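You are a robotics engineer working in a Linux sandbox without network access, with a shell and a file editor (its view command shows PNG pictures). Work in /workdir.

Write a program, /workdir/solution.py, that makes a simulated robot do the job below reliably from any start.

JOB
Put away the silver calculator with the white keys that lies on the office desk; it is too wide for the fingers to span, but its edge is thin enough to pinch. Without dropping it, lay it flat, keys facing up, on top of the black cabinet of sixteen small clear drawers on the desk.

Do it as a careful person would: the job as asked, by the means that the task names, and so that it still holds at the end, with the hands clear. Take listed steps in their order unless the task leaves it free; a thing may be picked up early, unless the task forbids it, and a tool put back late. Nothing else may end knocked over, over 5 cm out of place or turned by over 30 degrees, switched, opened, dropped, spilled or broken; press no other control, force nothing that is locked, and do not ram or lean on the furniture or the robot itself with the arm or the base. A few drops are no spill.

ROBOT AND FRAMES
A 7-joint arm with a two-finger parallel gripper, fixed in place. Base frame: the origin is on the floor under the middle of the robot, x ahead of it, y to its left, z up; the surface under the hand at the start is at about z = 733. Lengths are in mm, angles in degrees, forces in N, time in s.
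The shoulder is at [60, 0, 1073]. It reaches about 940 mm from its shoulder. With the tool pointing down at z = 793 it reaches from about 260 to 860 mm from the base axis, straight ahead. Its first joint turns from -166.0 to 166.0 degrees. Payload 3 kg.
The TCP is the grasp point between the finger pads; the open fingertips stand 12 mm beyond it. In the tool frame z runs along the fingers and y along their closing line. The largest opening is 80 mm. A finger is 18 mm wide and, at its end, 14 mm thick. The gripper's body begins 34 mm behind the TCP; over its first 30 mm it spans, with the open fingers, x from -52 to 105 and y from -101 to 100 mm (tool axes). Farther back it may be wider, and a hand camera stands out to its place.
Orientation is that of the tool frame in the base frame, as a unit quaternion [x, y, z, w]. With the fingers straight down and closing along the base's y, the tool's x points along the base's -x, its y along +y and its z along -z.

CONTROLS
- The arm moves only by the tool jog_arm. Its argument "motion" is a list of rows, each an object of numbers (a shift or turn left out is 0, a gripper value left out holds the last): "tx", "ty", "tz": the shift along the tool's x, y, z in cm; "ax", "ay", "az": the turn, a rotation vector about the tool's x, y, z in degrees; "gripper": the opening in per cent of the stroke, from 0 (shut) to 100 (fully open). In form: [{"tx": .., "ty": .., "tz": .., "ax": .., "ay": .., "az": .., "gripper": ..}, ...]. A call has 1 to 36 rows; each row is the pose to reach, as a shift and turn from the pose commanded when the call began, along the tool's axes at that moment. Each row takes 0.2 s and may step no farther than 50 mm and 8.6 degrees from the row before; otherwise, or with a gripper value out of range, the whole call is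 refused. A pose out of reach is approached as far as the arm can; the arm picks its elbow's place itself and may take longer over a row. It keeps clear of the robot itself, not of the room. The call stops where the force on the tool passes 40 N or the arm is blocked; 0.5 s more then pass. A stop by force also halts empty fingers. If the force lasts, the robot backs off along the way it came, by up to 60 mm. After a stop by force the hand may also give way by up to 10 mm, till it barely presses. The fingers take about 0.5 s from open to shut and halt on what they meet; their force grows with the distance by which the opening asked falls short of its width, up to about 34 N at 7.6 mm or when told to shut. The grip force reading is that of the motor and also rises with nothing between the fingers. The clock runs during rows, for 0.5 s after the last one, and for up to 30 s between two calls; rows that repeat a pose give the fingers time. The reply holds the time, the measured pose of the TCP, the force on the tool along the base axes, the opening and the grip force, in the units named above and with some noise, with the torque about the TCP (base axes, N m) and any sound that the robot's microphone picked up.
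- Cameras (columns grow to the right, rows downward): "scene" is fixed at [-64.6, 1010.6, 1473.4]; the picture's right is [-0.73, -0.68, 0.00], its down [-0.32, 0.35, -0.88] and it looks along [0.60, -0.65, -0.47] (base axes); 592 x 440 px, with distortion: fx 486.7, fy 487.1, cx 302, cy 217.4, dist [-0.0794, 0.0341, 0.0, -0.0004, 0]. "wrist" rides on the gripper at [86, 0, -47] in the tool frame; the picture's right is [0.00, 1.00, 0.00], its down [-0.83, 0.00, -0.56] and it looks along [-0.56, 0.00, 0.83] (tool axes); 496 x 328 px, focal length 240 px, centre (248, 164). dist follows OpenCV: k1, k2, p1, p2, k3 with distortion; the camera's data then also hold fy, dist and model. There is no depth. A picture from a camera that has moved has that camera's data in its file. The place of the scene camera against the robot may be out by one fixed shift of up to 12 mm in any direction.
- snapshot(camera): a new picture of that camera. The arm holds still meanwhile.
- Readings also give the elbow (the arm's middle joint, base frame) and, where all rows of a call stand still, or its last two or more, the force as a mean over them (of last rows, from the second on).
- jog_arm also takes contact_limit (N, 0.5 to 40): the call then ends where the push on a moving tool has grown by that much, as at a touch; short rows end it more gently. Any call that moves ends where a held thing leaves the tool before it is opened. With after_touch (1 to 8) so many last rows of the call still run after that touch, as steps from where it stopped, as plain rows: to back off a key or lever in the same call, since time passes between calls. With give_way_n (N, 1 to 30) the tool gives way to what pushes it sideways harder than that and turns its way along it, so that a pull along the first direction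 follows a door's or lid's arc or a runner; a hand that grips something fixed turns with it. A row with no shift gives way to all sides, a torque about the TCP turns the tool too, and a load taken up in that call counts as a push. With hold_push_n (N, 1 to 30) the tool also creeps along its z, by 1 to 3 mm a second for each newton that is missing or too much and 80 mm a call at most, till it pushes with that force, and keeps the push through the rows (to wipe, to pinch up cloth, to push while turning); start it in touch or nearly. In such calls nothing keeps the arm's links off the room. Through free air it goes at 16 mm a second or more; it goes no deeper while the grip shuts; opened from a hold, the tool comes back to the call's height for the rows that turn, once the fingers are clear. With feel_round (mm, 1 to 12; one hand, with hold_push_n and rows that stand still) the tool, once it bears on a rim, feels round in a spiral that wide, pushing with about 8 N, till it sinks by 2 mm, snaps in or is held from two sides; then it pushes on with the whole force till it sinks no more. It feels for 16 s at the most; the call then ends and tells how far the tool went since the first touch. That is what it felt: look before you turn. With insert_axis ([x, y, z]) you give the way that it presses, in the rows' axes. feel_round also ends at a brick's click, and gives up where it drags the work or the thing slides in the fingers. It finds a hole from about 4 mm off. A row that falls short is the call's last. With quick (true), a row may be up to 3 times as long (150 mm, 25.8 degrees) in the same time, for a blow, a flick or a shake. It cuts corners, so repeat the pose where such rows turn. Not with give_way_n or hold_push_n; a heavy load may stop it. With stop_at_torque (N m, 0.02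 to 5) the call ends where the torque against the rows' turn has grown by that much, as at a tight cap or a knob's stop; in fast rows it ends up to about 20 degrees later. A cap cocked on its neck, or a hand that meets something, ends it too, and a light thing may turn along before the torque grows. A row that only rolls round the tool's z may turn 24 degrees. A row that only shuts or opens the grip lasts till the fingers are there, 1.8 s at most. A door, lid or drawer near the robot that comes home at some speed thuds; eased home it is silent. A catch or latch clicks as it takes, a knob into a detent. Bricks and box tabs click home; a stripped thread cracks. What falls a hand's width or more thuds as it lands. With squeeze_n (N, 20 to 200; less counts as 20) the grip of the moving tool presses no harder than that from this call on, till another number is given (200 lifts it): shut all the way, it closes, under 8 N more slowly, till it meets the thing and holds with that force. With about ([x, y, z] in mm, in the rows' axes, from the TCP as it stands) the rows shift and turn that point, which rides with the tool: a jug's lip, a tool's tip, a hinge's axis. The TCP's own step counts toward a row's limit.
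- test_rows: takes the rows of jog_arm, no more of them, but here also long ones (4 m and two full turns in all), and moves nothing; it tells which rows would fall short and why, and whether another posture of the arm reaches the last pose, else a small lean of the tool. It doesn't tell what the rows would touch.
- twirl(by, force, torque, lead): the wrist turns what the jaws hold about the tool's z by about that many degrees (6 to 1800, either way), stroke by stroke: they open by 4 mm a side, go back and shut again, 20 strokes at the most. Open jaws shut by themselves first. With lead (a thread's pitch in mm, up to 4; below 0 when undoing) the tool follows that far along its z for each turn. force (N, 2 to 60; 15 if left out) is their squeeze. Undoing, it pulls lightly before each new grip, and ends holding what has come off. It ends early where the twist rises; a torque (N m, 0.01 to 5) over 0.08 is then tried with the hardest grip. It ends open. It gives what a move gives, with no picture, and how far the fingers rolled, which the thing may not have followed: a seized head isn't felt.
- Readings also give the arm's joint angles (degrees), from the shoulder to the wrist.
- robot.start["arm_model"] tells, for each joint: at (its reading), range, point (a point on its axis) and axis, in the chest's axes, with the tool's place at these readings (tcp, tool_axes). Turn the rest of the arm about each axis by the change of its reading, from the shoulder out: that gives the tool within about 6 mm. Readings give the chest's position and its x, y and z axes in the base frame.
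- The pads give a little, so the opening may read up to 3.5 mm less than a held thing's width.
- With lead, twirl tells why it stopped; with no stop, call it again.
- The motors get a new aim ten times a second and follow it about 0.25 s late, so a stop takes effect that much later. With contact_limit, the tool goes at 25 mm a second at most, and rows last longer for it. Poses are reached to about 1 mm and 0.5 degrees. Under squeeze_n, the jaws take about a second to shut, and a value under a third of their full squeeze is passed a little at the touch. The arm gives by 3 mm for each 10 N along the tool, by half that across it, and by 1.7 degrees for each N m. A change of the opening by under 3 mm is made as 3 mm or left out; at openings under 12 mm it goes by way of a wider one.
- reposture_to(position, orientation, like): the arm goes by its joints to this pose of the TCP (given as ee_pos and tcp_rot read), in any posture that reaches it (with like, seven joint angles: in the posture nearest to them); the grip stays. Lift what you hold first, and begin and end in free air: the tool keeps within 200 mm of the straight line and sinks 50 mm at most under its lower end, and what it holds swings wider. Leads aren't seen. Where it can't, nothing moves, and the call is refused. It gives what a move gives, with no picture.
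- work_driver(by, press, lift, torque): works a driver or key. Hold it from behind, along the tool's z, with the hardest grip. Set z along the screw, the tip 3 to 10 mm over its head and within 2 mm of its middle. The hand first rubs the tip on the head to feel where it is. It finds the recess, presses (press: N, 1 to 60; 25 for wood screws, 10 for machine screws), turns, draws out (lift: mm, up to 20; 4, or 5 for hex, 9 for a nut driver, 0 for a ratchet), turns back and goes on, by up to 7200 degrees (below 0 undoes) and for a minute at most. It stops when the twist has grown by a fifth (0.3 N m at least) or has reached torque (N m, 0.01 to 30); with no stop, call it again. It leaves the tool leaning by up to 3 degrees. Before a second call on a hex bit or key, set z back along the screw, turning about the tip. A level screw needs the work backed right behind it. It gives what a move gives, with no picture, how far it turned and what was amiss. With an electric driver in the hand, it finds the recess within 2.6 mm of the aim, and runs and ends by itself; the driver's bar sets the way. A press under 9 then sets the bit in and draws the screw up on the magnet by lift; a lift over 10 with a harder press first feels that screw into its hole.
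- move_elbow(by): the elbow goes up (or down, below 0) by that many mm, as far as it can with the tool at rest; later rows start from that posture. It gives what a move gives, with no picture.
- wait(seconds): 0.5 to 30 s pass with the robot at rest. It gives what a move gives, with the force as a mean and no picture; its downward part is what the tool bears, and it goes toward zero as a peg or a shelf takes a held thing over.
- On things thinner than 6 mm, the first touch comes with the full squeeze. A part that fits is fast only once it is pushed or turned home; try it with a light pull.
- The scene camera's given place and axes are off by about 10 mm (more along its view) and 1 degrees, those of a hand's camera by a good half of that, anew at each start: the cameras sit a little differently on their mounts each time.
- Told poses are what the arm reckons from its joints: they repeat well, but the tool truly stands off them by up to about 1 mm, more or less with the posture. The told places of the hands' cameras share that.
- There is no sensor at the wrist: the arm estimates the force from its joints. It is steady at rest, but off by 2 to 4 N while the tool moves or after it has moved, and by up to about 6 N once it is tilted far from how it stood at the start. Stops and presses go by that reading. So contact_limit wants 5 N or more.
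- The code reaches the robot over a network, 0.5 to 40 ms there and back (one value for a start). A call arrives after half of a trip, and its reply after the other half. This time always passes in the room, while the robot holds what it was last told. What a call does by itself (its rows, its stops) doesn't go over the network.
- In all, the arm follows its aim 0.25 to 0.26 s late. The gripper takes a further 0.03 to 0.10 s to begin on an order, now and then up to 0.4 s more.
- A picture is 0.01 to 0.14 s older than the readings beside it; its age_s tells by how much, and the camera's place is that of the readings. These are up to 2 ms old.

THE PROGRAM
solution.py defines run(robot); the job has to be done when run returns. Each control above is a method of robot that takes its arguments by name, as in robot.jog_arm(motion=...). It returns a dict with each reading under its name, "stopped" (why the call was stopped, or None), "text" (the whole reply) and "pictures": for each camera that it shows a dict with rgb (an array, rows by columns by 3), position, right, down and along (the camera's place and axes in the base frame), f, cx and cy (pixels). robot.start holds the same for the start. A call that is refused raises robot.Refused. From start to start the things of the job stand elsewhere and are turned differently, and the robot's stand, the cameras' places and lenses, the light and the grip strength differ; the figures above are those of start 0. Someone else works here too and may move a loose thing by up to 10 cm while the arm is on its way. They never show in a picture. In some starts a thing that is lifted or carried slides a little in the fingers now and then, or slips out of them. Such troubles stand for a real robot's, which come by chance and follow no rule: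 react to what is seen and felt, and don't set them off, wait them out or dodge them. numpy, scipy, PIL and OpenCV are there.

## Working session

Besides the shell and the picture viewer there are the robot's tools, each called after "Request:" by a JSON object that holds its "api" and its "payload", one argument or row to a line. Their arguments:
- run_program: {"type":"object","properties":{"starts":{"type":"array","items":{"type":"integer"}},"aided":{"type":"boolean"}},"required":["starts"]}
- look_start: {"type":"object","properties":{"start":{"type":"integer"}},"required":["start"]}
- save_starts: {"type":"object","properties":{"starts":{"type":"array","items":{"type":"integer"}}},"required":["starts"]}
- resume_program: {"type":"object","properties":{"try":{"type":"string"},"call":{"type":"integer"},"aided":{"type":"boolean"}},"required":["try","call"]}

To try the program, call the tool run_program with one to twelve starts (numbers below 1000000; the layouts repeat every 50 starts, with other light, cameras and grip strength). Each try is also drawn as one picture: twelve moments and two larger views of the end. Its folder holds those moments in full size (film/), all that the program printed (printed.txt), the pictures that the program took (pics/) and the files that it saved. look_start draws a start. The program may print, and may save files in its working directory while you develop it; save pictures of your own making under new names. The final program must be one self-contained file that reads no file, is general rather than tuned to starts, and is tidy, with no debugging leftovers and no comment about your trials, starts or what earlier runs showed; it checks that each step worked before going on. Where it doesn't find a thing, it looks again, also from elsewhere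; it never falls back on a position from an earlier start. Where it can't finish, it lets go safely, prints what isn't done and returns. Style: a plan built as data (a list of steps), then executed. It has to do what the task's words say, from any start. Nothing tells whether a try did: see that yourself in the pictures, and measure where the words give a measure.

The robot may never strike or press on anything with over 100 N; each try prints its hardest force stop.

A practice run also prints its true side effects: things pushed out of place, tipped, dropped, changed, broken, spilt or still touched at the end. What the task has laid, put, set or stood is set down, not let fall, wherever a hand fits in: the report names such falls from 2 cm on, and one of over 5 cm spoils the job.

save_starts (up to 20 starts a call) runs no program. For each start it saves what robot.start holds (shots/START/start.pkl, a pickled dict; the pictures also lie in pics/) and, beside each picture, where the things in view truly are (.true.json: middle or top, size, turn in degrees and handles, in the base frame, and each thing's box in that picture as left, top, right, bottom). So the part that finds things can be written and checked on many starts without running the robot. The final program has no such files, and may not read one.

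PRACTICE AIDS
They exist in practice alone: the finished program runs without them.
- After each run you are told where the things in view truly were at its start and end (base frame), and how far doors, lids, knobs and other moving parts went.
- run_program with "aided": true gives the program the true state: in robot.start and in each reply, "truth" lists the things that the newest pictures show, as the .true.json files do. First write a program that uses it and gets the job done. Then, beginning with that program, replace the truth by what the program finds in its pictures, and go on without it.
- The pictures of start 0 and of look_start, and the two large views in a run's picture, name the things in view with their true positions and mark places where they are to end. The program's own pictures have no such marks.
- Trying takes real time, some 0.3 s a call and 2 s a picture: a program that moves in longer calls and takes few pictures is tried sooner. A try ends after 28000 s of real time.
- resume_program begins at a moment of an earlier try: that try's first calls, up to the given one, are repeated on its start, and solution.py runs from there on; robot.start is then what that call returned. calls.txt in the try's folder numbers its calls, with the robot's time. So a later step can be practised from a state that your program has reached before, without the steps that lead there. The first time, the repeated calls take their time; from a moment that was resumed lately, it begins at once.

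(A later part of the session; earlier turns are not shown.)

```bash
cd /workdir && sed -n 1,520p dev/main.py
```

```text
"""Lay the calculator flat, keys up, on top of the cabinet of small drawers.

The calculator is too wide for the fingers. It is therefore slid to a free edge of the desk,
pushed a little over it and pinched there with a level hand. On the cabinet the same is done in
reverse: it is set down across the front edge and then pushed fully onto the top.

Lengths are in mm, angles in degrees, forces in N. PLAN, at the end, lists the steps.
"""
from collections import namedtuple
from itertools import product

import cv2
import numpy as np
from scipy.optimize import least_squares
from scipy.spatial.transform import Rotation

CALC_WIDTH, CALC_LENGTH, CALC_THICKNESS = 100.0, 145.0, 18.0
CAB_WIDTH, CAB_DEPTH, CAB_HEIGHT = 400.0, 160.0, 300.0
ROUGH_DESK_LEVEL = 733.0    # only seeds the first search; the true level is measured

MAX_ROWS = 36               # in one call of jog_arm
STROKE = 80.0               # widest opening of the fingers
FINGERTIP = 12.0            # how far the fingertips stand beyond the TCP
FINGER_HALF_WIDTH = 9.0
BALANCE = 16.0              # an overhanging calculator keeps its middle this far inside the edge
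PINCH_REACH = 36.0          # from the TCP to the middle of the pinched calculator
STAGING = 70.0              # the calculator is lined up with its middle this far inside the edge
RUN_PER_DEGREE = 1.6        # it follows a turn of the fingers only while it slides
DRAG_PRESS = 12.0           # with this force the fingertips bear on it to slide it
MIN_LIKENESS = 0.6          # least correlation at which a pattern counts as seen
MAX_ATTEMPTS = 8

UNKNOWN, ON_DESK, IN_HAND, ON_CABINET = "out of sight", "on the desk", "in hand", "on the cabinet"

# Spread fingers steer the calculator best; shut, leaning ones get at it in a tight spot.
Touch = namedtuple("Touch", "side pitch opening cost")
TOUCHES = [Touch(90, 90, 52, 0), Touch(-90, 90, 52, 40)]
TOUCHES += [Touch(90 + turn, 72, 0, 100 + abs(turn) / 3) for turn in range(-180, 180, 45)]

UP = np.array([0.0, 0.0, 1.0])
FAR = 3000.0


class Trouble(Exception):
    """A step did not have the effect that it should have."""


# ---------------------------------------------------------------------------------- geometry

Pose = namedtuple("Pose", "position axes")


def direction(heading):
    return np.array([np.cos(np.radians(heading)), np.sin(np.radians(heading)), 0.0])


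def bearing(vector):
    return np.degrees(np.arctan2(vector[1], vector[0]))


def wrap(angle, period=360.0):
    return (angle + period / 2) % period - period / 2


def tool_axes(heading, pitch=90.0, roll=0.0):
    """Fingers `pitch` below level; the camera is under them at roll 0, over them at 180."""
    return Rotation.from_euler("ZYZ", [heading, 90 + pitch, roll], degrees=True).as_matrix()


def shifted(pose, shift):
    return Pose(pose.position + shift, pose.axes)


class Frame:
    """An upright frame. A thing's origin is under its middle; an edge's y points inward."""

    def __init__(self, origin, yaw):
        self.origin = np.array(origin, float)
        self.yaw = float(yaw)
        self.axes = np.column_stack([direction(yaw), direction(yaw + 90), UP])
        self.inward = self.axes[:, 1]

    def to_base(self, points):
        return np.asarray(points, float) @ self.axes.T + self.origin

    def to_local(self, points):
        return (np.asarray(points, float) - self.origin) @ self.axes

    def at(self, x, y, z=0.0, turn=0.0):
        return Frame(self.to_base([x, y, z]), self.yaw + turn)


def corners(calculator):
    return calculator.to_base([(x * CALC_WIDTH, y * CALC_LENGTH, 0)
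                               for x, y in product((-0.5, 0.5), repeat=2)])


# ------------------------------------------------------------------------------------ vision

Match = namedtuple("Match", "score frame")
SKETCH_CELL = 5.0


def tone(colours):
    return np.log(colours + 20)


class Pattern:
    """A face's look: a coarse sketch for the search and a grid of points for the fine fit."""

    def __init__(self, sketch, points, colours, detail):
        self.sketch = sketch
        self.detail = detail    # size of the finest feature
        self.points = points.reshape(-1, 3)
        self.tones = tone(colours.reshape(-1, 3))
        u, v = np.meshgrid(*(np.linspace(-1, 1, n) for n in points.shape[:2]), indexing="ij")
        self.shading = np.dstack([u ** 0, u, v, u * u, u * v, v * v]).reshape(-1, 6)


def paint(size, ground, patches, cell, blur):
    """Draw (x, y, width, length, colour) patches; gives every cell's x, y and colour."""
    fine = cell / 4
    xs, ys = (fine * (np.arange(n) - (n - 1) / 2) for n in 4 * np.round(np.divide(size, cell)))
    image = np.full((len(ys), len(xs), 3), ground, np.float32)
    for x, y, width, length, colour in patches:
        image[np.ix_(np.abs(ys - y) < length / 2, np.abs(xs - x) < width / 2)] = colour
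    layers = [*np.meshgrid(xs, ys), cv2.GaussianBlur(image, (0, 0), blur / fine)]
    return [cv2.resize(a, None, fx=0.25, fy=0.25, interpolation=cv2.INTER_AREA) for a in layers]


def calculator_pattern():
    """The calculator's sloping face, with the display toward +y."""
    wood, silver, white, grey, ink = 80, 212, 232, 155, 40
    green, red, blue = (195, 210, 165), (190, 55, 40), (55, 95, 165)
    keys = list(product((-32.7, -10.9, 10.9, 32.7), (11.8, -5.3, -22.5, -39.9, -57.2)))
    patches = [(0, 0, CALC_WIDTH, CALC_LENGTH, silver), (22.3, 62, 34, 7.7, ink),
               (-22, 62.6, 30, 3, grey), (0, 42.7, 76, 20, green), (5.2, 42.3, 3.6, 14, ink)]
    for x in (17, 28.4):
        patches += [(x, 42.3, 9.4, 13.8, ink), (x, 42.3, 4.2, 10, green)]
    for x, y in keys:
        patches += [(x, y, 16, 12, white), (x, y, 4, 5, grey)]
    patches += [(-32.6, 12, 17, 12.4, red), (10.6, -57.4, 17, 13, blue)]
    x, y, colours = paint((88, 136), wood, patches, 2, 1.2)
    points = np.dstack([x, y, 15.6 + 0.056 * y + 1.3 * (y < 24)])
    sketch = paint((190, 190), wood, patches, SKETCH_CELL, 2)[2].min(2)
    return Pattern(sketch, points, colours, 1.2)


def cabinet_pattern():
    """The cabinet's front, which faces -y: four by four pale drawers in a black frame."""
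    black, pale = 30, 110
    drawers = [(96.2 * i, 73 * j + 0.5, 89, 65, pale)
               for i, j in product((-1.5, -0.5, 0.5, 1.5), repeat=2)]
    x, z, colours = paint((CAB_WIDTH - 4, CAB_HEIGHT - 4), black, drawers, SKETCH_CELL, 2.5)
    points = np.dstack([x, np.full_like(x, -CAB_DEPTH / 2), z + CAB_HEIGHT / 2])
    return Pattern(colours.min(2), points, colours, 2.5)


CALCULATOR, CABINET = calculator_pattern(), cabinet_pattern()


class View:
    """A picture and its camera. `mount` corrects the camera's told place (shift, then turn)."""

    def __init__(self, picture, mount=np.zeros(6), fingers=()):
        self.picture, self.fingers = picture, fingers
        told = np.column_stack([picture["right"], picture["down"], picture["along"]])
        self.position = picture["position"] + told @ mount[:3]
        self.axes = told @ Rotation.from_rotvec(mount[3:], degrees=True).as_matrix()

    def remounted(self, mount):
        return View(self.picture, mount, self.fingers)

    def project(self, points):
        lens = self.picture
        local = (points - self.position) @ self.axes
        x, y = (local[..., k] / np.maximum(local[..., 2], 1) for k in (0, 1))
        k1, k2, p1, p2, k3 = lens.get("dist", np.zeros(5))
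        r2 = np.minimum(x * x + y * y, 1.5)
        gain = 1 + r2 * (k1 + r2 * (k2 + r2 * k3)) + 2 * (p1 * y + p2 * x)
        return np.stack([lens["f"] * (x * gain + p2 * r2) + lens["cx"],
                         lens.get("fy", lens["f"]) * (y * gain + p1 * r2) + lens["cy"]], -1)

    def image(self, blur):
        """The picture blurred by so many pixels, with NaN where the fingers hide it."""
        image = cv2.GaussianBlur(np.asarray(self.picture["rgb"], np.float32), (0, 0), blur)
        for finger in self.fingers:
            outline = cv2.convexHull(self.project(finger).astype(np.int32))
            cv2.fillConvexPoly(image, outline, [np.nan] * 3)
        return image

    def sample(self, image, points):
        """The colours at a grid of points in space; NaN where they are out of sight."""
        pixels = np.clip(self.project(points), -10, 10000).astype(np.float32)
        return cv2.remap(image, pixels, None, cv2.INTER_LINEAR, borderValue=[np.nan] * 3)


def likeness(view, image, pattern, places):
    """Correlation, smooth shading aside, with the pattern put at each (x, y, z, yaw) place."""
    turns = Rotation.from_rotvec(places[:, 3:] * UP, degrees=True).as_matrix()
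    seen = view.sample(image, pattern.points @ turns.transpose(0, 2, 1) + places[:, None, :3])
    shown = np.isfinite(seen[..., :1])
    shading = pattern.shading * shown
    normal = pattern.shading.T @ shading + 1e-6 * np.eye(6)
    a, b = (c - shading @ np.linalg.solve(normal, pattern.shading.T @ c)
            for c in (np.where(shown, tone(seen), 0), pattern.tones * shown))
    ab, aa, bb = (np.einsum("nij,nij->n", u, v) for u, v in ((a, b), (a, a), (b, b)))
    return ab / np.sqrt(aa * bb + 1) * np.minimum(1, shown.mean((1, 2)) / 0.2)


def align(view, pattern, guess, free_height=False, scales=(2, 1, 0.5, 0.25, 0.12)):
    """Shift and turn a guessed frame, in ever finer steps, till the pattern fits best."""
    ray = guess.to_base(pattern.points.mean(0)) - view.position
    distance = np.linalg.norm(ray)
    ways = [(pattern.detail, 0, 0, 0), (0, pattern.detail, 0, 0), (0, 0, 0, 1)]
    if free_height:
        ways.append((*(3 * pattern.detail * ray / distance), 0))
    moves = np.array(list(product((0, -1, 1), repeat=len(ways)))) @ np.array(ways)
    place = np.r_[guess.origin, guess.yaw]
    for scale in scales:
        image = view.image(view.picture["f"] / distance * pattern.detail * max(0.8, 0.6 * scale))
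        for _ in range(8):
            scores = likeness(view, image, pattern, place + scale * moves)
            if scores.argmax() == 0:
                break
            place = place + scale * moves[scores.argmax()]
    return Match(scores.max(), Frame(place[:3], place[3]))


def best_of(matches):
    return max(matches, key=lambda match: match.score)


def search_calculator(view, centre, radius, free_height=False):
    """The best match of the calculator within `radius` of `centre`, lying at its level."""
    size = len(CALCULATOR.sketch)
    middle = (size - 1) / 2
    ticks = np.arange(-radius, radius + size * SKETCH_CELL, SKETCH_CELL) - middle * SKETCH_CELL
    x, y = np.meshgrid(ticks, ticks)
    plan = view.sample(view.image(1), centre + np.dstack([x, y, np.full_like(x, CALC_THICKNESS)]))
    plan = np.nan_to_num(plan.min(2), nan=np.median(view.picture["rgb"]))
    plan += np.random.default_rng(0).normal(0, 20, plan.shape)    # drowns faint look-alikes
    yaws, maps = np.arange(0.0, 180.0, 6.0), []
    for yaw in yaws:
        turn = cv2.getRotationMatrix2D((middle, middle), -yaw, 1)
        sketch = cv2.warpAffine(CALCULATOR.sketch, turn, (size, size),
                                borderMode=cv2.BORDER_REPLICATE)
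        maps.append(cv2.matchTemplate(plan, sketch, cv2.TM_CCOEFF_NORMED))
    peaks, peak_yaws = np.max(maps, 0), yaws[np.argmax(maps, 0)]
    matches = []
    for _ in range(6):
        _, _, _, (column, row) = cv2.minMaxLoc(peaks)
        cv2.circle(peaks, (column, row), 4, -1, -1)
        origin = centre + [column * SKETCH_CELL - radius, row * SKETCH_CELL - radius, 0]
        for flip in (0, 180):
            guess = Frame(origin, peak_yaws[row, column] + flip)
            matches.append(align(view, CALCULATOR, guess, scales=(4, 2)))
    return align(view, CALCULATOR, best_of(matches).frame, free_height)


def search_cabinet(view, level):
    """The best match of the cabinet's front among the upright planes that face the camera."""
    def lines(grey):
        filled = np.log(np.nan_to_num(grey, nan=64) + 10)
        return (filled - cv2.GaussianBlur(filled, (0, 0), 3.5)) * np.isfinite(grey)

    sketch, image = lines(CABINET.sketch), view.image(0.8)
    half_height, half_width = (np.array(sketch.shape) - 1) * SKETCH_CELL / 2
    x, z = np.meshgrid(np.arange(-800, 800, SKETCH_CELL),
                       np.arange(-25, CAB_HEIGHT + 30, SKETCH_CELL))
    foot, ahead = np.r_[view.position[:2], level], bearing(view.axes[:, 2])
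    matches = []
    for facing, distance in product(ahead + np.arange(-85, 86, 5), np.geomspace(220, 900, 33)):
        plane = Frame(foot + distance * direction(facing), facing - 90)
        front = lines(view.sample(image, plane.to_base(np.dstack([x, 0 * x, z]))).mean(2))
        scores = cv2.matchTemplate(np.clip(front, -0.2, 0.2), sketch, cv2.TM_CCOEFF)
        _, score, _, (column, row) = cv2.minMaxLoc(scores)
        matches.append(Match(score, plane.at(x[0, column] + half_width, CAB_DEPTH / 2,
                                             z[row, 0] + half_height - CAB_HEIGHT / 2)))
    return align(view, CABINET, best_of(matches).frame, free_height=True)


def fit_mount(views, frames):
    """The hand camera's mount error that makes several sightings of the calculator agree.

    Gives the mount, the calculator's frame and the largest disagreement left, in pixels.
    """
    marks = np.array([(x, y, CALC_THICKNESS) for x in (-25, 25) for y in (-50, 50)])
    leeway = np.array([20, 20, 20, 2.5, 2.5, 2.5])
    state = np.r_[np.zeros(6), frames[-1].origin, frames[-1].yaw]

    def misfit(trial, pixels):
        points = Frame(trial[6:9], trial[9]).to_base(marks)
        errors = np.array([view.remounted(trial[:6]).project(points) for view in views]) - pixels
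        return np.r_[errors.ravel(), trial[:6] / leeway]

    for _ in range(3):
        pixels = []
        for view, frame in zip(views, frames):
            view = view.remounted(state[:6])
            pixels.append(view.project(align(view, CALCULATOR, frame, True).frame.to_base(marks)))
        fit = least_squares(misfit, state, args=(np.array(pixels),))
        state, frames = fit.x, [Frame(fit.x[6:9], fit.x[9])] * len(views)
    return state[:6], frames[0], np.abs(fit.fun).max()


def trace_edge(views, inside, half_length, calculator):
    """Scan outward from the frame `inside` to the first straight border that all views show.

    Only a border at the desk's own level lies at the same place in views from different spots.
    """
    along, out = np.arange(-half_length, half_length, 4.0), np.arange(500.0)
    y, x = np.meshgrid(-out, along)
    points = inside.to_base(np.dstack([x, y, 0 * x]))
    strips = np.array([tone(view.sample(view.image(0.7), points)) for view in views])
    strips += 2 * (strips - strips.mean(3, keepdims=True))    # hue tells more than brightness
    x, y, _ = np.abs(calculator.to_local(points)).transpose(2, 0, 1)
    strips[:, (x < CALC_WIDTH / 2 + 15) & (y < CALC_LENGTH / 2 + 15)] = np.nan

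    def contrast(width):
        steps = np.roll(strips, width, 2) - np.roll(strips, -width, 2)
        steps[:, :, :width] = steps[:, :, -width:] = 0
        return np.linalg.norm(steps, axis=3)

    coarse = contrast(4)
    share = (coarse > 0.15).sum(1) / np.maximum(np.isfinite(coarse).sum(1), len(along) / 2)
    borders = np.flatnonzero(share.min(0) > 0.75)
    if not len(borders):
        return None
    near = np.nan_to_num(contrast(2)[:, :, borders[0]:borders[0] + 14])
    clear = near.max(2) > 0.08
    xs, ys = np.broadcast_to(along, clear.shape)[clear], -out[borders[0] + near.argmax(2)][clear]
    offset, slope = least_squares(lambda line: line[0] + line[1] * xs - ys,
                                  [np.median(ys), 0], loss="cauchy").x
    return inside.at(0, offset, turn=np.degrees(slope))


def find_desk_corner(views, cabinet, calculator):
    """The desk's front and end edges, as frames at the corner where they meet; else None."""
    front = trace_edge(views, cabinet.at(40, -300), 150, calculator)
    if front:
        y = cabinet.to_local(front.origin)[1] + 180
        end = trace_edge(views, cabinet.at(CAB_WIDTH / 2 - 20, y, turn=90), 160, calculator)
        if end and abs(wrap(end.yaw - front.yaw - 90)) < 2:
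            front = front.at(front.to_local(end.origin)[0], 0)
            return front, end.at(end.to_local(front.origin)[0], 0)
    return None


# ------------------------------------------------------------------------------ arm postures

Box = namedtuple("Box", "frame low high")
Option = namedtuple("Option", "pose cost then", defaults=[0.0, ()])    # then: poses to jog on to
Route = namedtuple("Route", "cost choices postures")

# The robot stands on a plate that also bears a mast with a head.
PLATE = Box(Frame([0, 0, 0], 0), (-210, -140, 0), (180, 230, 740))
MAST = Box(Frame([-168, 182, 0], 0), (-24, -24, 0), (24, 24, 1500))
HEAD = Box(MAST.frame, (-100, -100, 1500), (100, 100, 1605))

# From behind the mast the arm leans out from under the head, then passes over it by these postures.
LEAN_OFF_MAST = (0, 3, 30, -10, 0, 0, 0)
OVER_THE_MAST = [(55, -35, 80, 45, 20, 100, 90), (70, -28, 0, 30, 0, 100, 60),
                 (65, -15, 0, 110, 0, 80, 0)]

# Balls (x, y, z, radius) in the tool frame that cover the hand, its fingers and its load.
HAND_BALLS = [(0, y, -68, 36) for y in (-70, -35, 0, 35, 70)] + [
    (88, 0, -58, 26), (-45, 0, -78, 30), (0, 0, -125, 50), (0, 0, -175, 52), (0, 0, -220, 55)]
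FINGER_BALLS = [(0, y, -2, 14) for y in (-42, 0, 42)]
LOAD_BALLS = [(x, 0, PINCH_REACH + z, 10) for x in (-65, 0, 65) for z in (-42, 0, 42)]


class Kinematics:
    """The arm's geometry; every method works on many postures at once."""

    def __init__(self, start):
        model = start["arm_model"]
        chest, origin = np.array(start["chest axes"]), np.array(start["chest position"])
        self.zero = np.array(model["at"])
        self.low, self.high = np.array(model["range"]).T
        self.high[3] -= 5    # with the elbow fully folded the wrist is too near the trunk
        self.points = np.array(model["point"]) @ chest + origin
        self.axes = np.array(model["axis"]) @ chest
        self.tcp = np.array(model["tcp"]) @ chest + origin
        self.tool = (np.array(model["tool_axes"]) @ chest).T
        self.shoulder = self.points[0]

    def forward(self, joints):
        """The TCP, the tool's axes and each joint's point and axis."""
        turn, shift = np.tile(np.eye(3), (len(joints), 1, 1)), np.zeros((len(joints), 3))
        points, axes = [], []
        for point, axis, angle in zip(self.points, self.axes, np.radians(joints - self.zero).T):
            points.append(turn @ point + shift)
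            axes.append(turn @ axis)
            turn = turn @ Rotation.from_rotvec(angle[:, None] * axis).as_matrix()
            shift = points[-1] - turn @ point
        return turn @ self.tcp + shift, turn @ self.tool, np.stack(points, 1), np.stack(axes, 1)

    def approach(self, joints, poses, stride):
        """Lead each posture toward its pose, `stride` at a time; also tells which got there."""
        positions, tools = map(np.array, zip(*poses))
        for _ in range(30):
            tcp, tool, points, axes = self.forward(joints)
            turn = Rotation.from_matrix(tools @ tool.transpose(0, 2, 1)).as_rotvec()
            error = np.hstack([(positions - tcp) / 300, turn])
            rates = np.concatenate([np.cross(axes, tcp[:, None] - points) / 300, axes], 2)
            damped = rates.transpose(0, 2, 1) @ rates + 1e-3 * np.eye(6)
            step = np.degrees(rates @ np.linalg.solve(damped, error[..., None]))[..., 0]
            step /= np.maximum(1, np.abs(step).max(1, keepdims=True) / stride)
            joints = np.clip(joints + step, self.low + 6, self.high - 6)
        return joints, np.linalg.norm(error, axis=1) < 0.003

    def solve(self, poses):
        """Differing postures that reach one of the poses, and which pose each reaches."""
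        which = np.repeat(np.arange(len(poses)), max(20, 150 // len(poses)))
        seeds = np.random.default_rng(0).uniform(self.low, self.high, (len(which), 7))
        seeds[:, 1:4] = seeds[:, 1:4] * 0.5 + [25, 0, 55]    # leaning forward, elbow up
        azimuths = np.array([bearing(pose.position - self.shoulder) for pose in poses])
        seeds[:, 0] = azimuths[which] - 0.7 * seeds[:, 2]
        joints, good = self.approach(seeds, [poses[k] for k in which], 25)
        _, distinct = np.unique(np.c_[which, joints // 8][good], axis=0, return_index=True)
        return joints[good][distinct], which[good][distinct]

    def clearances(self, joints, boxes, tip_balls):
        """How far the arm keeps from the robot's own trunk and stand, and from the boxes."""
        tcp, tool, points, axes = self.forward(joints)
        elbow, wrist = points[:, 3], points[:, 4]
        links = [self.shoulder + 220 * axes[:, 2]]
        links += [elbow + offset * axes[:, 3] for offset in (-45, 45)]
        links += [wrist - back * axes[:, 4] + offset * axes[:, 5]
                  for back, offset in ((0, -45), (0, 45), (100, 40), (200, 15), (300, 0), (380, 0))]
        balls = np.array(HAND_BALLS + tip_balls)
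        hand = tcp[:, None] + balls[:, :3] @ tool.transpose(0, 2, 1)
        centres = np.concatenate([np.stack(links, 1), hand], 1)
        radii = np.r_[np.full(len(links), 70), balls[:, 3]]

        def gap(box):
            local = box.frame.to_local(centres)
            outside = local - np.clip(local, box.low, box.high)
            return (np.linalg.norm(outside, axis=2) - radii).min(1)

        off_trunk = np.maximum(hand - self.shoulder, [-FAR, -FAR, 0])
        trunk = (np.linalg.norm(off_trunk, axis=2) - balls[:, 3] - 80).min(1)
        return (np.min([trunk, gap(PLATE), gap(MAST), gap(HEAD)], 0),
                np.min([np.full(len(joints), FAR), *map(gap, boxes)], 0))

    def strain(self, joints, boxes, tip_balls, least_gap=2.0):
        """Cost of nearness to obstacles and joint limits and of a tilted load.

        Touching a box is ruled out; the robot keeps clear of its own body by itself.
        """
        own, room = self.clearances(joints, boxes, tip_balls)
        margin = np.minimum(joints - self.low, self.high - joints).min(1)
        cost = 0.1 * np.maximum(0, 45 - np.minimum(own, room)) ** 2
        cost += 0.2 * np.maximum(0, 30 - margin) ** 2
        if tip_balls is LOAD_BALLS:
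            upright = np.abs(self.forward(joints)[1][:, 2, 1])
            cost += 0.03 * np.degrees(np.arccos(np.minimum(1, upright))) ** 2
        return np.where(room > least_gap, cost, np.inf)

    def route(self, start, stages, boxes, loaded=False, shunned=()):
        """The easiest chain of postures from `start` (or anywhere) through one option a stage."""
        balls = LOAD_BALLS if loaded else FINGER_BALLS
        routes = [Route(0.0, [], [])]
        ends = None if start is None else np.array([start], float)
        for options in stages:
            joints, which = self.solve([option.pose for option in options])
            if not len(joints):
                return Route(np.inf, [], [])
            own = self.strain(joints, boxes, balls) + [options[k].cost for k in which]
            own += sum(200 * (np.abs(joints - posture).max(1) < 20) for posture in shunned)
            later = joints
            for poses in zip(*(options[k].then for k in which)):
                later, reached = self.approach(later, poses, 5)
                own += self.strain(later, boxes, []) / 2 + 400 * ~reached
            keep = np.argsort(own)[:100]
            joints, which = joints[keep], which[keep]
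            costs = np.array([[route.cost] for route in routes]) + own[keep]
            if ends is not None:
                spans = joints[None] - ends[:, None]
                costs += np.linalg.norm(spans * [1, 1, 1, 1, 0.6, 0.6, 0.4], axis=2)
                tried = costs.argsort(0).argsort(0) < 8
                i, j = np.nonzero(tried)
                way = ends[i, None] + spans[i, j, None] * np.linspace(0, 1, 16)[1:-1, None]
                least_gap = min(2, self.clearances(ends, boxes, balls)[1].max() - 2)
                strains = self.strain(way.reshape(-1, 7), boxes, balls, least_gap)
                costs[tried] += strains.reshape(len(i), -1).mean(1)
                costs[~tried] = np.inf
            routes = [Route(costs[i, j], routes[i].choices + [which[j]],
                            routes[i].postures + [joints[j]])
                      for j, i in enumerate(costs.argmin(0))]
            ends = joints
        return min(routes, key=lambda route: route.cost)


# ------------------------------------------------------------------------------------ the arm

class Arm:
    """Moves, grip and pictures, with poses in the base frame."""

    def __init__(self, robot):
        self.robot = robot
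        self.reading = robot.start
        self.kinematics = Kinematics(robot.start)
        self.mount = np.zeros(6)
        camera = robot.start["pictures"]["wrist"]
        self.camera_place = (camera["position"] - self.pose.position) @ self.pose.axes
        self.camera_axis = camera["along"] @ self.pose.axes

    @property
    def pose(self):
        return Pose(np.array(self.reading["ee_pos"], float),
                    Rotation.from_quat(self.reading["tcp_rot"]).as_matrix())

    @property
    def joints(self):
        return np.array(self.reading["joint angles"], float)

    @property
    def holding(self):
```

```bash
cd /workdir && sed -n 520,1044p dev/main.py
```

```text
    def holding(self):
        return 6 < self.reading["opening"] < CALC_THICKNESS + 6

    def jog(self, goal, step=25.0, turn=6.0, **options):
        """Go straight to a pose by rows of about `step` mm; tells whether it stopped short."""
        position, axes = self.pose
        shift = (goal.position - position) @ axes
        twist = Rotation.from_matrix(axes.T @ goal.axes).as_rotvec(degrees=True)
        count = int(max(np.linalg.norm(shift) / step, np.linalg.norm(twist) / turn)) + 1
        rows = np.linspace(0, np.r_[shift / 10, twist], min(count, MAX_ROWS) + 1)[1:].tolist()
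        motion = [dict(zip(("tx", "ty", "tz", "ax", "ay", "az"), row)) for row in rows]
        self.reading = self.robot.jog_arm(motion=motion, **options)
        return self.reading["stopped"] or np.linalg.norm(goal.position - self.pose.position) > 6

    def shift(self, offset, **options):
        return self.jog(shifted(self.pose, offset), **options)

    def grip(self, opening, step=STROKE):
        """Bring the fingers to an opening by rows of `step` mm."""
        change = abs(opening - self.reading["opening"])
        if change > 1:
            widths = np.linspace(self.reading["opening"], opening, int(change / step) + 2)[1:]
            rows = [{"gripper": float(np.clip(100 * width / STROKE, 0, 100))} for width in widths]
            self.reading = self.robot.jog_arm(motion=rows + rows[-1:] * 2)

    def reposture(self, pose, posture):
        """Go by the joints to a pose; tells whether the robot agreed to."""
        try:
            self.reading = self.robot.reposture_to(
                position=pose.position.tolist(), like=posture.tolist(),
                orientation=Rotation.from_matrix(pose.axes).as_quat().tolist())
        except self.robot.Refused:
            return False
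        if self.reading["stopped"]:
            raise Trouble(self.reading["stopped"])
        return True

    def wrist_view(self):
        self.reading = self.robot.wait(seconds=0.5)
        position, axes = self.pose
        finger = np.array([(x, self.reading["opening"] / 2 + y, z) for x in (-13, 13)
                           for y, z in ((-2, 14), (17, 14), (-2, -34), (30, -34))])
        fingers = [position + (finger * [1, side, 1]) @ axes.T for side in (-1, 1)]
        return View(self.robot.snapshot(camera="wrist")["pictures"]["wrist"], self.mount, fingers)

    def scene_view(self):
        return View(self.robot.snapshot(camera="scene")["pictures"]["scene"])

    def camera_pose(self, target, heading, pitch, distance):
        """The tool pose in which the hand camera has `target` straight ahead at `distance`."""
        axes = tool_axes(heading, pitch)
        return Pose(target - axes @ (self.camera_place + distance * self.camera_axis), axes)


# ------------------------------------------------------------------------------------ the job

def holding_pose(edge, roll, pitch):
    """The tool pose in which the pinched calculator rests across `edge`, on its far side."""
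    axes = tool_axes(edge.yaw + 90, pitch, roll)
    far_side = edge.to_base([0, BALANCE + CALC_WIDTH / 2, 0])
    face_up = axes[:, 1] * np.sign(axes[2, 1])
    return Pose(far_side - (PINCH_REACH + CALC_WIDTH / 2) * axes[:, 2]
                + (CALC_THICKNESS / 2 + 1) * face_up, axes)


def straddling_pose(edge, roll, pitch):
    """The tool pose in which open fingers pass over and under the calculator lying flat there."""
    sink = max(0, CALC_WIDTH * np.tan(np.radians(pitch)) - 14)
    return shifted(holding_pose(edge, roll, pitch), -sink * UP)


def pinch_approach(edge, roll, pitch):
    """The stages by which the hand comes down beside the overhanging calculator."""
    pose = straddling_pose(edge, roll, pitch)
    return [[Option(shifted(pose, 170 * UP - 20 * edge.inward))],
            [Option(shifted(pose, -48 * edge.inward), then=[pose, shifted(pose, 150 * UP)])]]


def fingertip_drop(pitch):
    """How far under the TCP the fingers end."""
    return FINGERTIP * np.sin(np.radians(pitch)) + FINGER_HALF_WIDTH * np.cos(np.radians(pitch))


def pushing_pose(edge, y, pitch):
    """The tool pose, camera in front, in which the fingers' front stands at `y` of the edge."""
    position = edge.to_base([0, y - fingertip_drop(90 - pitch), fingertip_drop(pitch) + 4.5])
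    return Pose(position, tool_axes(edge.yaw + 90, pitch, 180))


def dragging_pose(calculator, touch, height=0.0):
    """The tool pose in which the fingertips are `height` over the display, clear of the keys."""
    position = calculator.to_base([0, 34, CALC_THICKNESS + fingertip_drop(touch.pitch) + height])
    return Pose(position, tool_axes(calculator.yaw + touch.side, touch.pitch))


class Job:
    """What is known of the room so far, and the steps that use and extend it."""

    def __init__(self, robot):
        self.arm = Arm(robot)
        self.cabinet = None       # frame under the cabinet's middle, y toward the wall
        self.calculator = None    # frame under the calculator's middle, as last seen
        self.overview = None      # the view from above in which the calculator was found
        self.front = None         # the desk's front edge
        self.end = None           # the desk's end edge
        self.berth = None         # the place on one of these where the calculator is pinched
        self.roll = None          # the hand's roll for that pinch
        self.pitch = None         # and its pitch
        self.tried = []           # the berths at which a pinch has been tried
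        self.landing = None       # the place on the cabinet's edge and the pitch for setting down

    # ---- the room

    def obstacles(self):
        """Boxes that the arm keeps out of."""
        if self.cabinet is None:
            return []
        cabinet, x, y = self.cabinet, CAB_WIDTH / 2, CAB_DEPTH / 2
        front = cabinet.to_local(self.front.origin)[1] if self.front else -FAR
        end = cabinet.to_local(self.end.origin)[0] if self.end else FAR
        boxes = [
            Box(cabinet, (-FAR, front, -FAR), (end, FAR, 0)),              # desk
            Box(cabinet, (-x, -y, 0), (x, y, CAB_HEIGHT)),                 # cabinet
            Box(cabinet, (-x, -y - 16, 0), (x, y, CAB_HEIGHT - 30)),       # its handles
            Box(cabinet, (-FAR, y, -FAR), (FAR, FAR, FAR)),                # wall
            Box(cabinet, (-FAR, -500, 0), (-x - 20, FAR, 30)),             # low things on the desk
            Box(cabinet, (-FAR, -420, 0), (-x - 20, FAR, 200)),            # tall things on the desk
            Box(cabinet, (x + 200, -y - 10, 0), (FAR, FAR, FAR)),          # things on the wall
            Box(cabinet, (x + 550, -660, -FAR), (FAR, FAR, FAR))]          # the next table
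        if self.calculator and not self.arm.holding:
            half = np.array([CALC_WIDTH / 2, CALC_LENGTH / 2, CALC_THICKNESS])
            boxes.append(Box(self.calculator, -half, half))
        return boxes

    def azimuth(self, point):
        return bearing(point - self.arm.kinematics.shoulder)

    def whereabouts(self):
        if self.arm.holding:
            return IN_HAND
        if self.calculator is None:
            return UNKNOWN
        height = self.cabinet.to_local(self.calculator.origin)[2]
        return ON_CABINET if height > CAB_HEIGHT / 2 else ON_DESK

    def well_on_top(self):
        x, y, _ = self.cabinet.to_local(corners(self.calculator)).T
        return np.abs(x).max() < CAB_WIDTH / 2 + 20 and y.min() > 6 - CAB_DEPTH / 2

    # ---- moving and looking

    def travel(self, *stages):
        """Go by the easiest way through one option of each stage; gives the last one's index.

        Where the robot refuses a move, other postures are tried, then a higher start.
        """
        arm = self.arm
        for rise in (0, 100, 100):
            if rise and arm.pose.position[2] < arm.kinematics.shoulder[2] + 330:
                arm.shift(rise * UP)
            refused = []
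            for roundabout in (False, False, True):
                way = [*self.detour(stages[0][0].pose), *stages] if roundabout else stages
                cost, choices, postures = arm.kinematics.route(arm.joints, way, self.obstacles(),
                                                               arm.holding, refused)
                if not np.isfinite(cost):
                    continue
                for options, choice, posture in zip(way, choices, postures):
                    if not arm.reposture(options[choice].pose, posture):
                        refused.append(posture)
                        break
                else:
                    return choices[-1]
        raise Trouble("the arm has no free way there")

    def detour(self, goal):
        """Two stages that lead to `goal` through the freer air higher up and nearer the robot."""
        return [[Option(shifted(pose, rise * UP - back * direction(self.azimuth(pose.position))))
                 for rise in (60, 180) for back in (-80, 0, 120)] for pose in (self.arm.pose, goal)]

    def look_at(self, target, distance, heading=None, pitches=(110, 90, 124)):
        """Take a picture of a point; the first of `pitches` is preferred."""
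        heading = self.azimuth(target) if heading is None else heading
        self.travel([Option(self.arm.camera_pose(target, heading + turn, pitch, distance + extra),
                            2 * abs(turn) + 5 * abs(pitch - pitches[0]) + extra)
                     for turn, pitch, extra in product((0, -25, 25, -60, 60), pitches, (0, 70))])
        return self.arm.wrist_view()

    def look_down(self, x, y):
        """Take a picture from high above the desk, at x, y of the cabinet's frame."""
        return self.look_at(self.cabinet.to_base([x, y, 460]), 0, pitches=(124, 112, 100))

    def look_on_top(self, x=0.0):
        """Take a picture of the cabinet's top from above its front edge."""
        position = self.cabinet.to_base([np.clip(x, -100, 100), -150, CAB_HEIGHT + 130])
        self.travel([Option(Pose(position, tool_axes(self.cabinet.yaw + 90, pitch, 180)))
                     for pitch in (35, 45)])
        return self.arm.wrist_view()

    def sighted(self, view, centre, radius):
        """Whether the view shows the calculator near `centre`; if so, its place is noted."""
        match = search_calculator(view, centre, radius, free_height=not self.arm.mount.any())
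        if match.score > MIN_LIKENESS:
            self.calculator = match.frame
        return match.score > MIN_LIKENESS

    def inspect(self, expected):
        """Look closely at the calculator on the desk."""
        if not self.sighted(self.look_at(expected, 260), expected, 150):
            raise Trouble("the calculator is not where it should be")

    def confirm_unmoved(self):
        """With the fingers in place, make sure that the calculator still lies as last seen."""
        match = align(self.arm.wrist_view(), CALCULATOR, self.calculator)
        moved = np.abs(corners(match.frame) - corners(self.calculator)).max()
        if moved > 10 or match.score < MIN_LIKENESS / 2:    # so close, glare may hide much of it
            raise Trouble("the calculator has been moved")

    def push(self, goal, pitches):
        """Push the calculator with both fingers along `goal`'s y till its middle is at y = 0."""
        arm = self.arm
        (x, rear, _), (x_next, _, _) = sorted(goal.to_local(corners(self.calculator)),
                                              key=lambda corner: corner[1])[:2]
        line = goal.at((x + x_next) / 2, 0)
        broadside = abs(wrap(self.calculator.yaw - goal.yaw - 90, 180)) < 45
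        opening, depth = (STROKE, CALC_WIDTH) if broadside else (55, CALC_LENGTH)
        strokes = [[pushing_pose(line, y, pitch) for y in (rear - 10, -depth / 2)]
                   for pitch in pitches]
        arm.grip(opening)
        start, end = strokes[self.travel([Option(shifted(stroke[0], 55 * UP), 40 * rank, stroke)
                                          for rank, stroke in enumerate(strokes)])]
        if arm.jog(start, step=5, contact_limit=10):
            raise Trouble("the fingers met something on their way down")
        self.confirm_unmoved()
        blocked = arm.jog(end, step=4, contact_limit=12)
        arm.shift(-8 * line.inward)
        if blocked:
            raise Trouble("the calculator does not slide freely")
        arm.shift(60 * UP)

    def drag(self, goal):
        """Slide the calculator to `goal` with the fingertips on its face."""
        arm, calculator = self.arm, self.calculator
        midway = Frame((calculator.origin + goal.origin) / 2, (calculator.yaw + goal.yaw) / 2)
        options = [Option(dragging_pose(calculator, touch, 20), touch.cost,
                          [dragging_pose(frame, touch) for frame in (midway, goal)])
                   for touch in TOUCHES]
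        touch = TOUCHES[self.travel(options)]
        arm.grip(touch.opening)
        arm.jog(dragging_pose(calculator, touch, 4), step=6)
        self.confirm_unmoved()
        if not arm.jog(dragging_pose(calculator, touch, -7), step=0.6, contact_limit=5):
            raise Trouble("the fingers did not feel the calculator")
        end = dragging_pose(goal, touch)
        end.position[2] = arm.pose.position[2]
        arm.jog(end, step=10, turn=4, hold_push_n=DRAG_PRESS)
        arm.shift(70 * UP)
        self.inspect(goal.origin)

    def nudge(self, goal):
        """Push the calculator from one side toward `goal`, which turns it a little too."""
        turn = np.clip(goal.yaw - self.calculator.yaw, -16, 16)
        ends = [self.calculator.at(0, 0, turn=turn + side).at(0, run)
                for side, run in product((0, 90, 180, 270), range(20, 160, 10))]
        end = min(ends, key=lambda end: np.linalg.norm(end.origin - goal.origin) + sum(
            10 * max(0, 50 - edge.to_local(end.origin)[1]) for edge in (self.front, self.end)))
        self.push(end, pitches=(90, 75))
        self.inspect(end.origin)

    def let_go(self, edge, pitch):
        """Lower the held calculator across `edge`, ease it off the fingers and draw them back."""
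        arm = self.arm
        goal = holding_pose(edge, self.roll, pitch)
        arm.jog(goal, step=3, contact_limit=7)
        if not arm.holding or arm.pose.position[2] - goal.position[2] > 10:
            raise Trouble("the calculator did not come down on the edge as it should")
        arm.grip(56, step=4)
        if pitch:
            arm.shift(straddling_pose(edge, self.roll, pitch).position - goal.position, step=3)
        arm.shift(-70 * edge.inward, step=8)
        self.calculator = edge.at(0, BALANCE, turn=90)

    def back_off(self):
        """After a setback, bring the hand into free air without dropping what it holds."""
        arm = self.arm
        fingers = arm.pose.axes[:, 2]
        if arm.holding:
            arm.shift(30 * UP, step=8)
        elif fingers[2] > -0.6:
            arm.grip(56)
            arm.shift(-60 * direction(bearing(fingers)), step=8)
        elif self.calculator and arm.pose.position[2] < self.calculator.origin[2] + 70:
            arm.shift(70 * UP, step=12)
        self.calculator = None

    def give_up(self):
        """Leave things safe: a calculator still held goes back onto the desk."""
        if self.arm.holding:
            above = shifted(holding_pose(self.berth, self.roll, self.pitch), 150 * UP)
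            self.travel([Option(above)])
            self.let_go(self.berth, self.pitch)

    # ---- the steps

    def clear_mast(self):
        """An arm that stands behind the robot's mast is brought to its free side."""
        arm = self.arm
        elbow, wrist = arm.kinematics.forward(arm.joints[None])[2][0, 3:5]
        if -60 < wrap(bearing(MAST.frame.origin - elbow) - bearing(wrist - elbow)) < 18:
            postures = np.array([arm.joints + LEAN_OFF_MAST, *OVER_THE_MAST])
            tcps, tools, _, _ = arm.kinematics.forward(postures)
            arrived = [arm.reposture(Pose(tcp, tool), posture)
                       for tcp, tool, posture in zip(tcps, tools, postures)]
            if not arrived[-1]:    # a posture on the way may be refused and left out
                raise Trouble("the arm does not get past it")

    def find_cabinet(self):
        """Look from where the hand is; else pan about, first on the calculator's side."""
        arm = self.arm

        def views():
            yield arm.wrist_view()
            hint = search_calculator(arm.scene_view(), ROUGH_DESK_LEVEL * UP, 900)
            spots = [hint.frame.origin] * bool(hint.score > MIN_LIKENESS) + [arm.pose.position]
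            for azimuth, turn in product(map(self.azimuth, spots), (0, -55, 55)):
                lookout = arm.kinematics.shoulder + 330 * direction(azimuth) + 190 * UP
                yield self.look_at(lookout, 0, azimuth + turn, pitches=(80,))

        for view in views():
            match = search_cabinet(view, ROUGH_DESK_LEVEL)
            if match.score > 0.75:
                self.cabinet = match.frame
                return
        raise Trouble("the cabinet is nowhere in sight")

    def find_calculator(self):
        """Look over the desk from several places, and on top of the cabinet."""
        for x, y in ((70, -420), (-60, -330), (160, -510)):
            self.overview = self.look_down(x, y)
            if self.sighted(self.overview, self.cabinet.to_base([x, y, 0]), 450):
                return
            if self.landing and self.sighted_on_top():
                return
        raise Trouble("the calculator is nowhere in sight")

    def sighted_on_top(self):
        view = self.look_on_top(self.cabinet.to_local(self.landing[0].origin)[0])
        return self.sighted(view, self.cabinet.origin + CAB_HEIGHT * UP, CAB_WIDTH / 2)

    def calibrate(self):
        """Views of the calculator from several sides give the camera's mount and the desk level."""
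        views, frames = [self.overview], [self.calculator]
        for turn, pitch in ((-65, 90), (0, 124), (65, 90)):
            target = frames[-1].origin
            views.append(self.look_at(target, 230, self.azimuth(target) + turn, (pitch, 105, 80)))
            if not self.sighted(views[-1], target, 60):
                raise Trouble("the calculator is not where it was")
            frames.append(self.calculator)
        mount, frame, disagreement = fit_mount(views, frames)
        if disagreement > 2.5:
            raise Trouble("the views of the calculator disagree")
        self.arm.mount, self.calculator = mount, frame

    def measure_cabinet(self):
        """View its whole front; once the calculator is measured, that gives the desk's level."""
        front = self.cabinet.to_base([0, -CAB_DEPTH / 2, 0.6 * CAB_HEIGHT])
        view = self.look_at(front, 380, self.cabinet.yaw + 90, pitches=(70, 80))
        level = self.calculator.origin[2] if self.calculator else ROUGH_DESK_LEVEL
        match = search_cabinet(view, level)
        if self.calculator:
            match = align(view, CABINET, Frame([*match.frame.origin[:2], level], match.frame.yaw))
        if match.score < 0.75:
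            raise Trouble("the cabinet's drawers are not seen clearly")
        self.cabinet = match.frame

    def measure_desk(self):
        views = [self.overview.remounted(self.arm.mount)]
        for x, y in ((170, -520), (40, -580), (230, -400)):
            views.append(self.look_down(x, y))
            edges = find_desk_corner(views[-2:], self.cabinet, self.calculator)
            if edges:
                self.front, self.end = edges
                return
        raise Trouble("the desk's edges are not to be seen")

    def choose_berth(self):
        """Pick the place on the desk's edges where the hand, level if it can be, has most room."""
        places = [self.front.at(-gap, 0) for gap in (65, 150, 220, 290, 350)]
        places += [self.end.at(gap, 0) for gap in (80, 150, 220, 290)]
        boxes = [box for box in self.obstacles() if box.frame is not self.calculator]
        candidates, costs = list(product((0, 15, 24), places, (90, -90))), []
        for pitch, place, roll in candidates:
            cost = 8 * pitch + 0.05 * np.linalg.norm(place.origin - self.calculator.origin)
            cost += sum(80 * np.allclose(place.origin, berth.origin) for berth in self.tried)
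            if cost < min(costs, default=np.inf):
                stages = pinch_approach(place, roll, pitch)
                cost += self.arm.kinematics.route(None, stages, boxes).cost
            costs.append(cost)
        if not np.isfinite(min(costs)):
            raise Trouble("no edge of the desk can be reached from the side")
        self.pitch, self.berth, self.roll = candidates[np.argmin(costs)]

    def line_up(self):
        """Drag the calculator, to and fro if it has far to turn; push it where dragging fails."""
        spots = [self.berth.to_base([0, STAGING, 0]), self.cabinet.to_base([50, -380, 0])]
        self.inspect(self.calculator.origin)
        for slide in [self.drag] * 4 + [self.nudge] * 10:
            x, y, _ = self.berth.to_local(self.calculator.origin)
            askew = wrap(self.calculator.yaw - self.berth.yaw - 90, 180)
            leeway = min(14, 6 + y / 8)    # so much is squared up by the push over the edge
            if abs(x) < 15 and BALANCE - 5 < y < STAGING + 25 and abs(askew) < leeway:
                return
            turns = np.linalg.norm(spots - self.calculator.origin, axis=1) / RUN_PER_DEGREE
            k = np.argmax(np.minimum(turns, abs(askew)))
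            slide(Frame(spots[k], self.calculator.yaw - np.clip(askew, -turns[k], turns[k])))
        raise Trouble("the calculator does not follow the fingers")

    def push_over_edge(self):
        def overhanging():
            y = self.berth.to_local(self.calculator.origin)[1]
            askew = wrap(self.calculator.yaw - self.berth.yaw - 90, 180)
            return y < BALANCE + 3 and abs(askew) < 8

        if not overhanging():
            goal = self.berth.at(0, BALANCE, turn=180)
            self.push(goal, pitches=(90, 75))
            self.inspect(goal.origin)
        if not overhanging():
            raise Trouble("the calculator does not overhang as it should")

    def pinch(self):
        arm = self.arm
        x, y, _ = self.berth.to_local(self.calculator.origin)
        grasp = self.berth.at(x, y - BALANCE), self.roll, self.pitch
        self.tried.append(self.berth)
        arm.grip(64)
        self.travel(*pinch_approach(*grasp))
        if arm.jog(straddling_pose(*grasp), step=4, contact_limit=10):
            raise Trouble("the fingers met something beside the desk")
        if self.pitch:
            arm.jog(holding_pose(*grasp), step=3)
        arm.grip(0, step=4)
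        if not arm.holding:
            raise Trouble("the fingers closed on nothing")

    def lift(self):
        rise = max(0, 160 - self.berth.to_local(self.arm.pose.position)[2])
        self.arm.shift(rise * UP, step=10)
        if not self.arm.holding or self.berth.to_local(self.arm.pose.position)[2] < 110:
            raise Trouble("the calculator did not come along")

    def carry(self):
        cabinet = self.cabinet
        across = [Option(Pose(cabinet.to_base([x, -330, CAB_HEIGHT + 30]),
                              tool_axes(cabinet.yaw + 90 + turn, pitch, self.roll)))
                  for x, turn, pitch in product((0, 120), (-40, 0, 40, 70), (0, 25, 45))]
        landings = [(cabinet.at(x, -CAB_DEPTH / 2, CAB_HEIGHT), pitch)
                    for x, pitch in product((-80, 0, 80), (0, 10, 15, 20, 24))]
        above = [Option(shifted(holding_pose(edge, self.roll, pitch), 35 * UP),
                        4 * pitch + 0.2 * abs(cabinet.to_local(edge.origin)[0]),
                        [shifted(straddling_pose(edge, self.roll, pitch), -45 * edge.inward)])
                 for edge, pitch in landings]
        self.landing = landings[len(landings) // 2]    # where to look if it slips on the way
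        self.landing = landings[self.travel(across, above)]
        if not self.arm.holding:
            raise Trouble("the calculator slipped out of the fingers")

    def set_down(self):
        self.let_go(*self.landing)

    def push_home(self):
        for _ in range(4):
            if not self.sighted_on_top():
                raise Trouble("the calculator is not on the cabinet")
            if self.well_on_top():
                return
            self.push(self.cabinet.at(0, -3, CAB_HEIGHT), pitches=(65, 55, 42))
        raise Trouble("the calculator still juts out over the cabinet's top")


# A step runs where the calculator is as `when` says; a survey step runs until it has once worked.
# After a setback the plan is gone through again from the top.
Step = namedtuple("Step", "when name action")
SURVEY = "survey"

PLAN = [
    Step(SURVEY, "get clear of the robot's mast", Job.clear_mast),
    Step(SURVEY, "find the cabinet", Job.find_cabinet),
    Step(SURVEY, "view the cabinet from the front", Job.measure_cabinet),
    Step(UNKNOWN, "find the calculator", Job.find_calculator),
    Step(SURVEY, "calibrate the hand camera", Job.calibrate),
    Step(SURVEY, "measure the cabinet", Job.measure_cabinet),
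    Step(SURVEY, "measure the desk's edges", Job.measure_desk),
    Step(ON_DESK, "choose an edge of the desk", Job.choose_berth),
    Step(ON_DESK, "line the calculator up with the edge", Job.line_up),
    Step(ON_DESK, "push it part way over the edge", Job.push_over_edge),
    Step(ON_DESK, "pinch its overhanging side", Job.pinch),
    Step(IN_HAND, "lift it", Job.lift),
    Step(IN_HAND, "carry it to the cabinet", Job.carry),
    Step(IN_HAND, "set it down across the top's front edge", Job.set_down),
    Step(ON_CABINET, "push it fully onto the top", Job.push_home),
]


def run(robot):
    job = Job(robot)
    surveyed = set()
    try:
        for _ in range(MAX_ATTEMPTS):
            try:
                for step in PLAN:
                    if step.when == SURVEY and step not in surveyed:
                        step.action(job)
                        surveyed.add(step)
                    elif step.when == job.whereabouts():
                        step.action(job)
                print("The calculator lies flat, keys up, on top of the cabinet.")
                return
            except (Trouble, robot.Refused) as trouble:
                print(f"Could not {step.name}: {trouble}")
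                job.back_off()
        job.give_up()
    except (Trouble, robot.Refused) as trouble:
        print(f"Could not withdraw: {trouble}")
    print("Not done: " + "; ".join(left.name for left in PLAN[PLAN.index(step):]))
```

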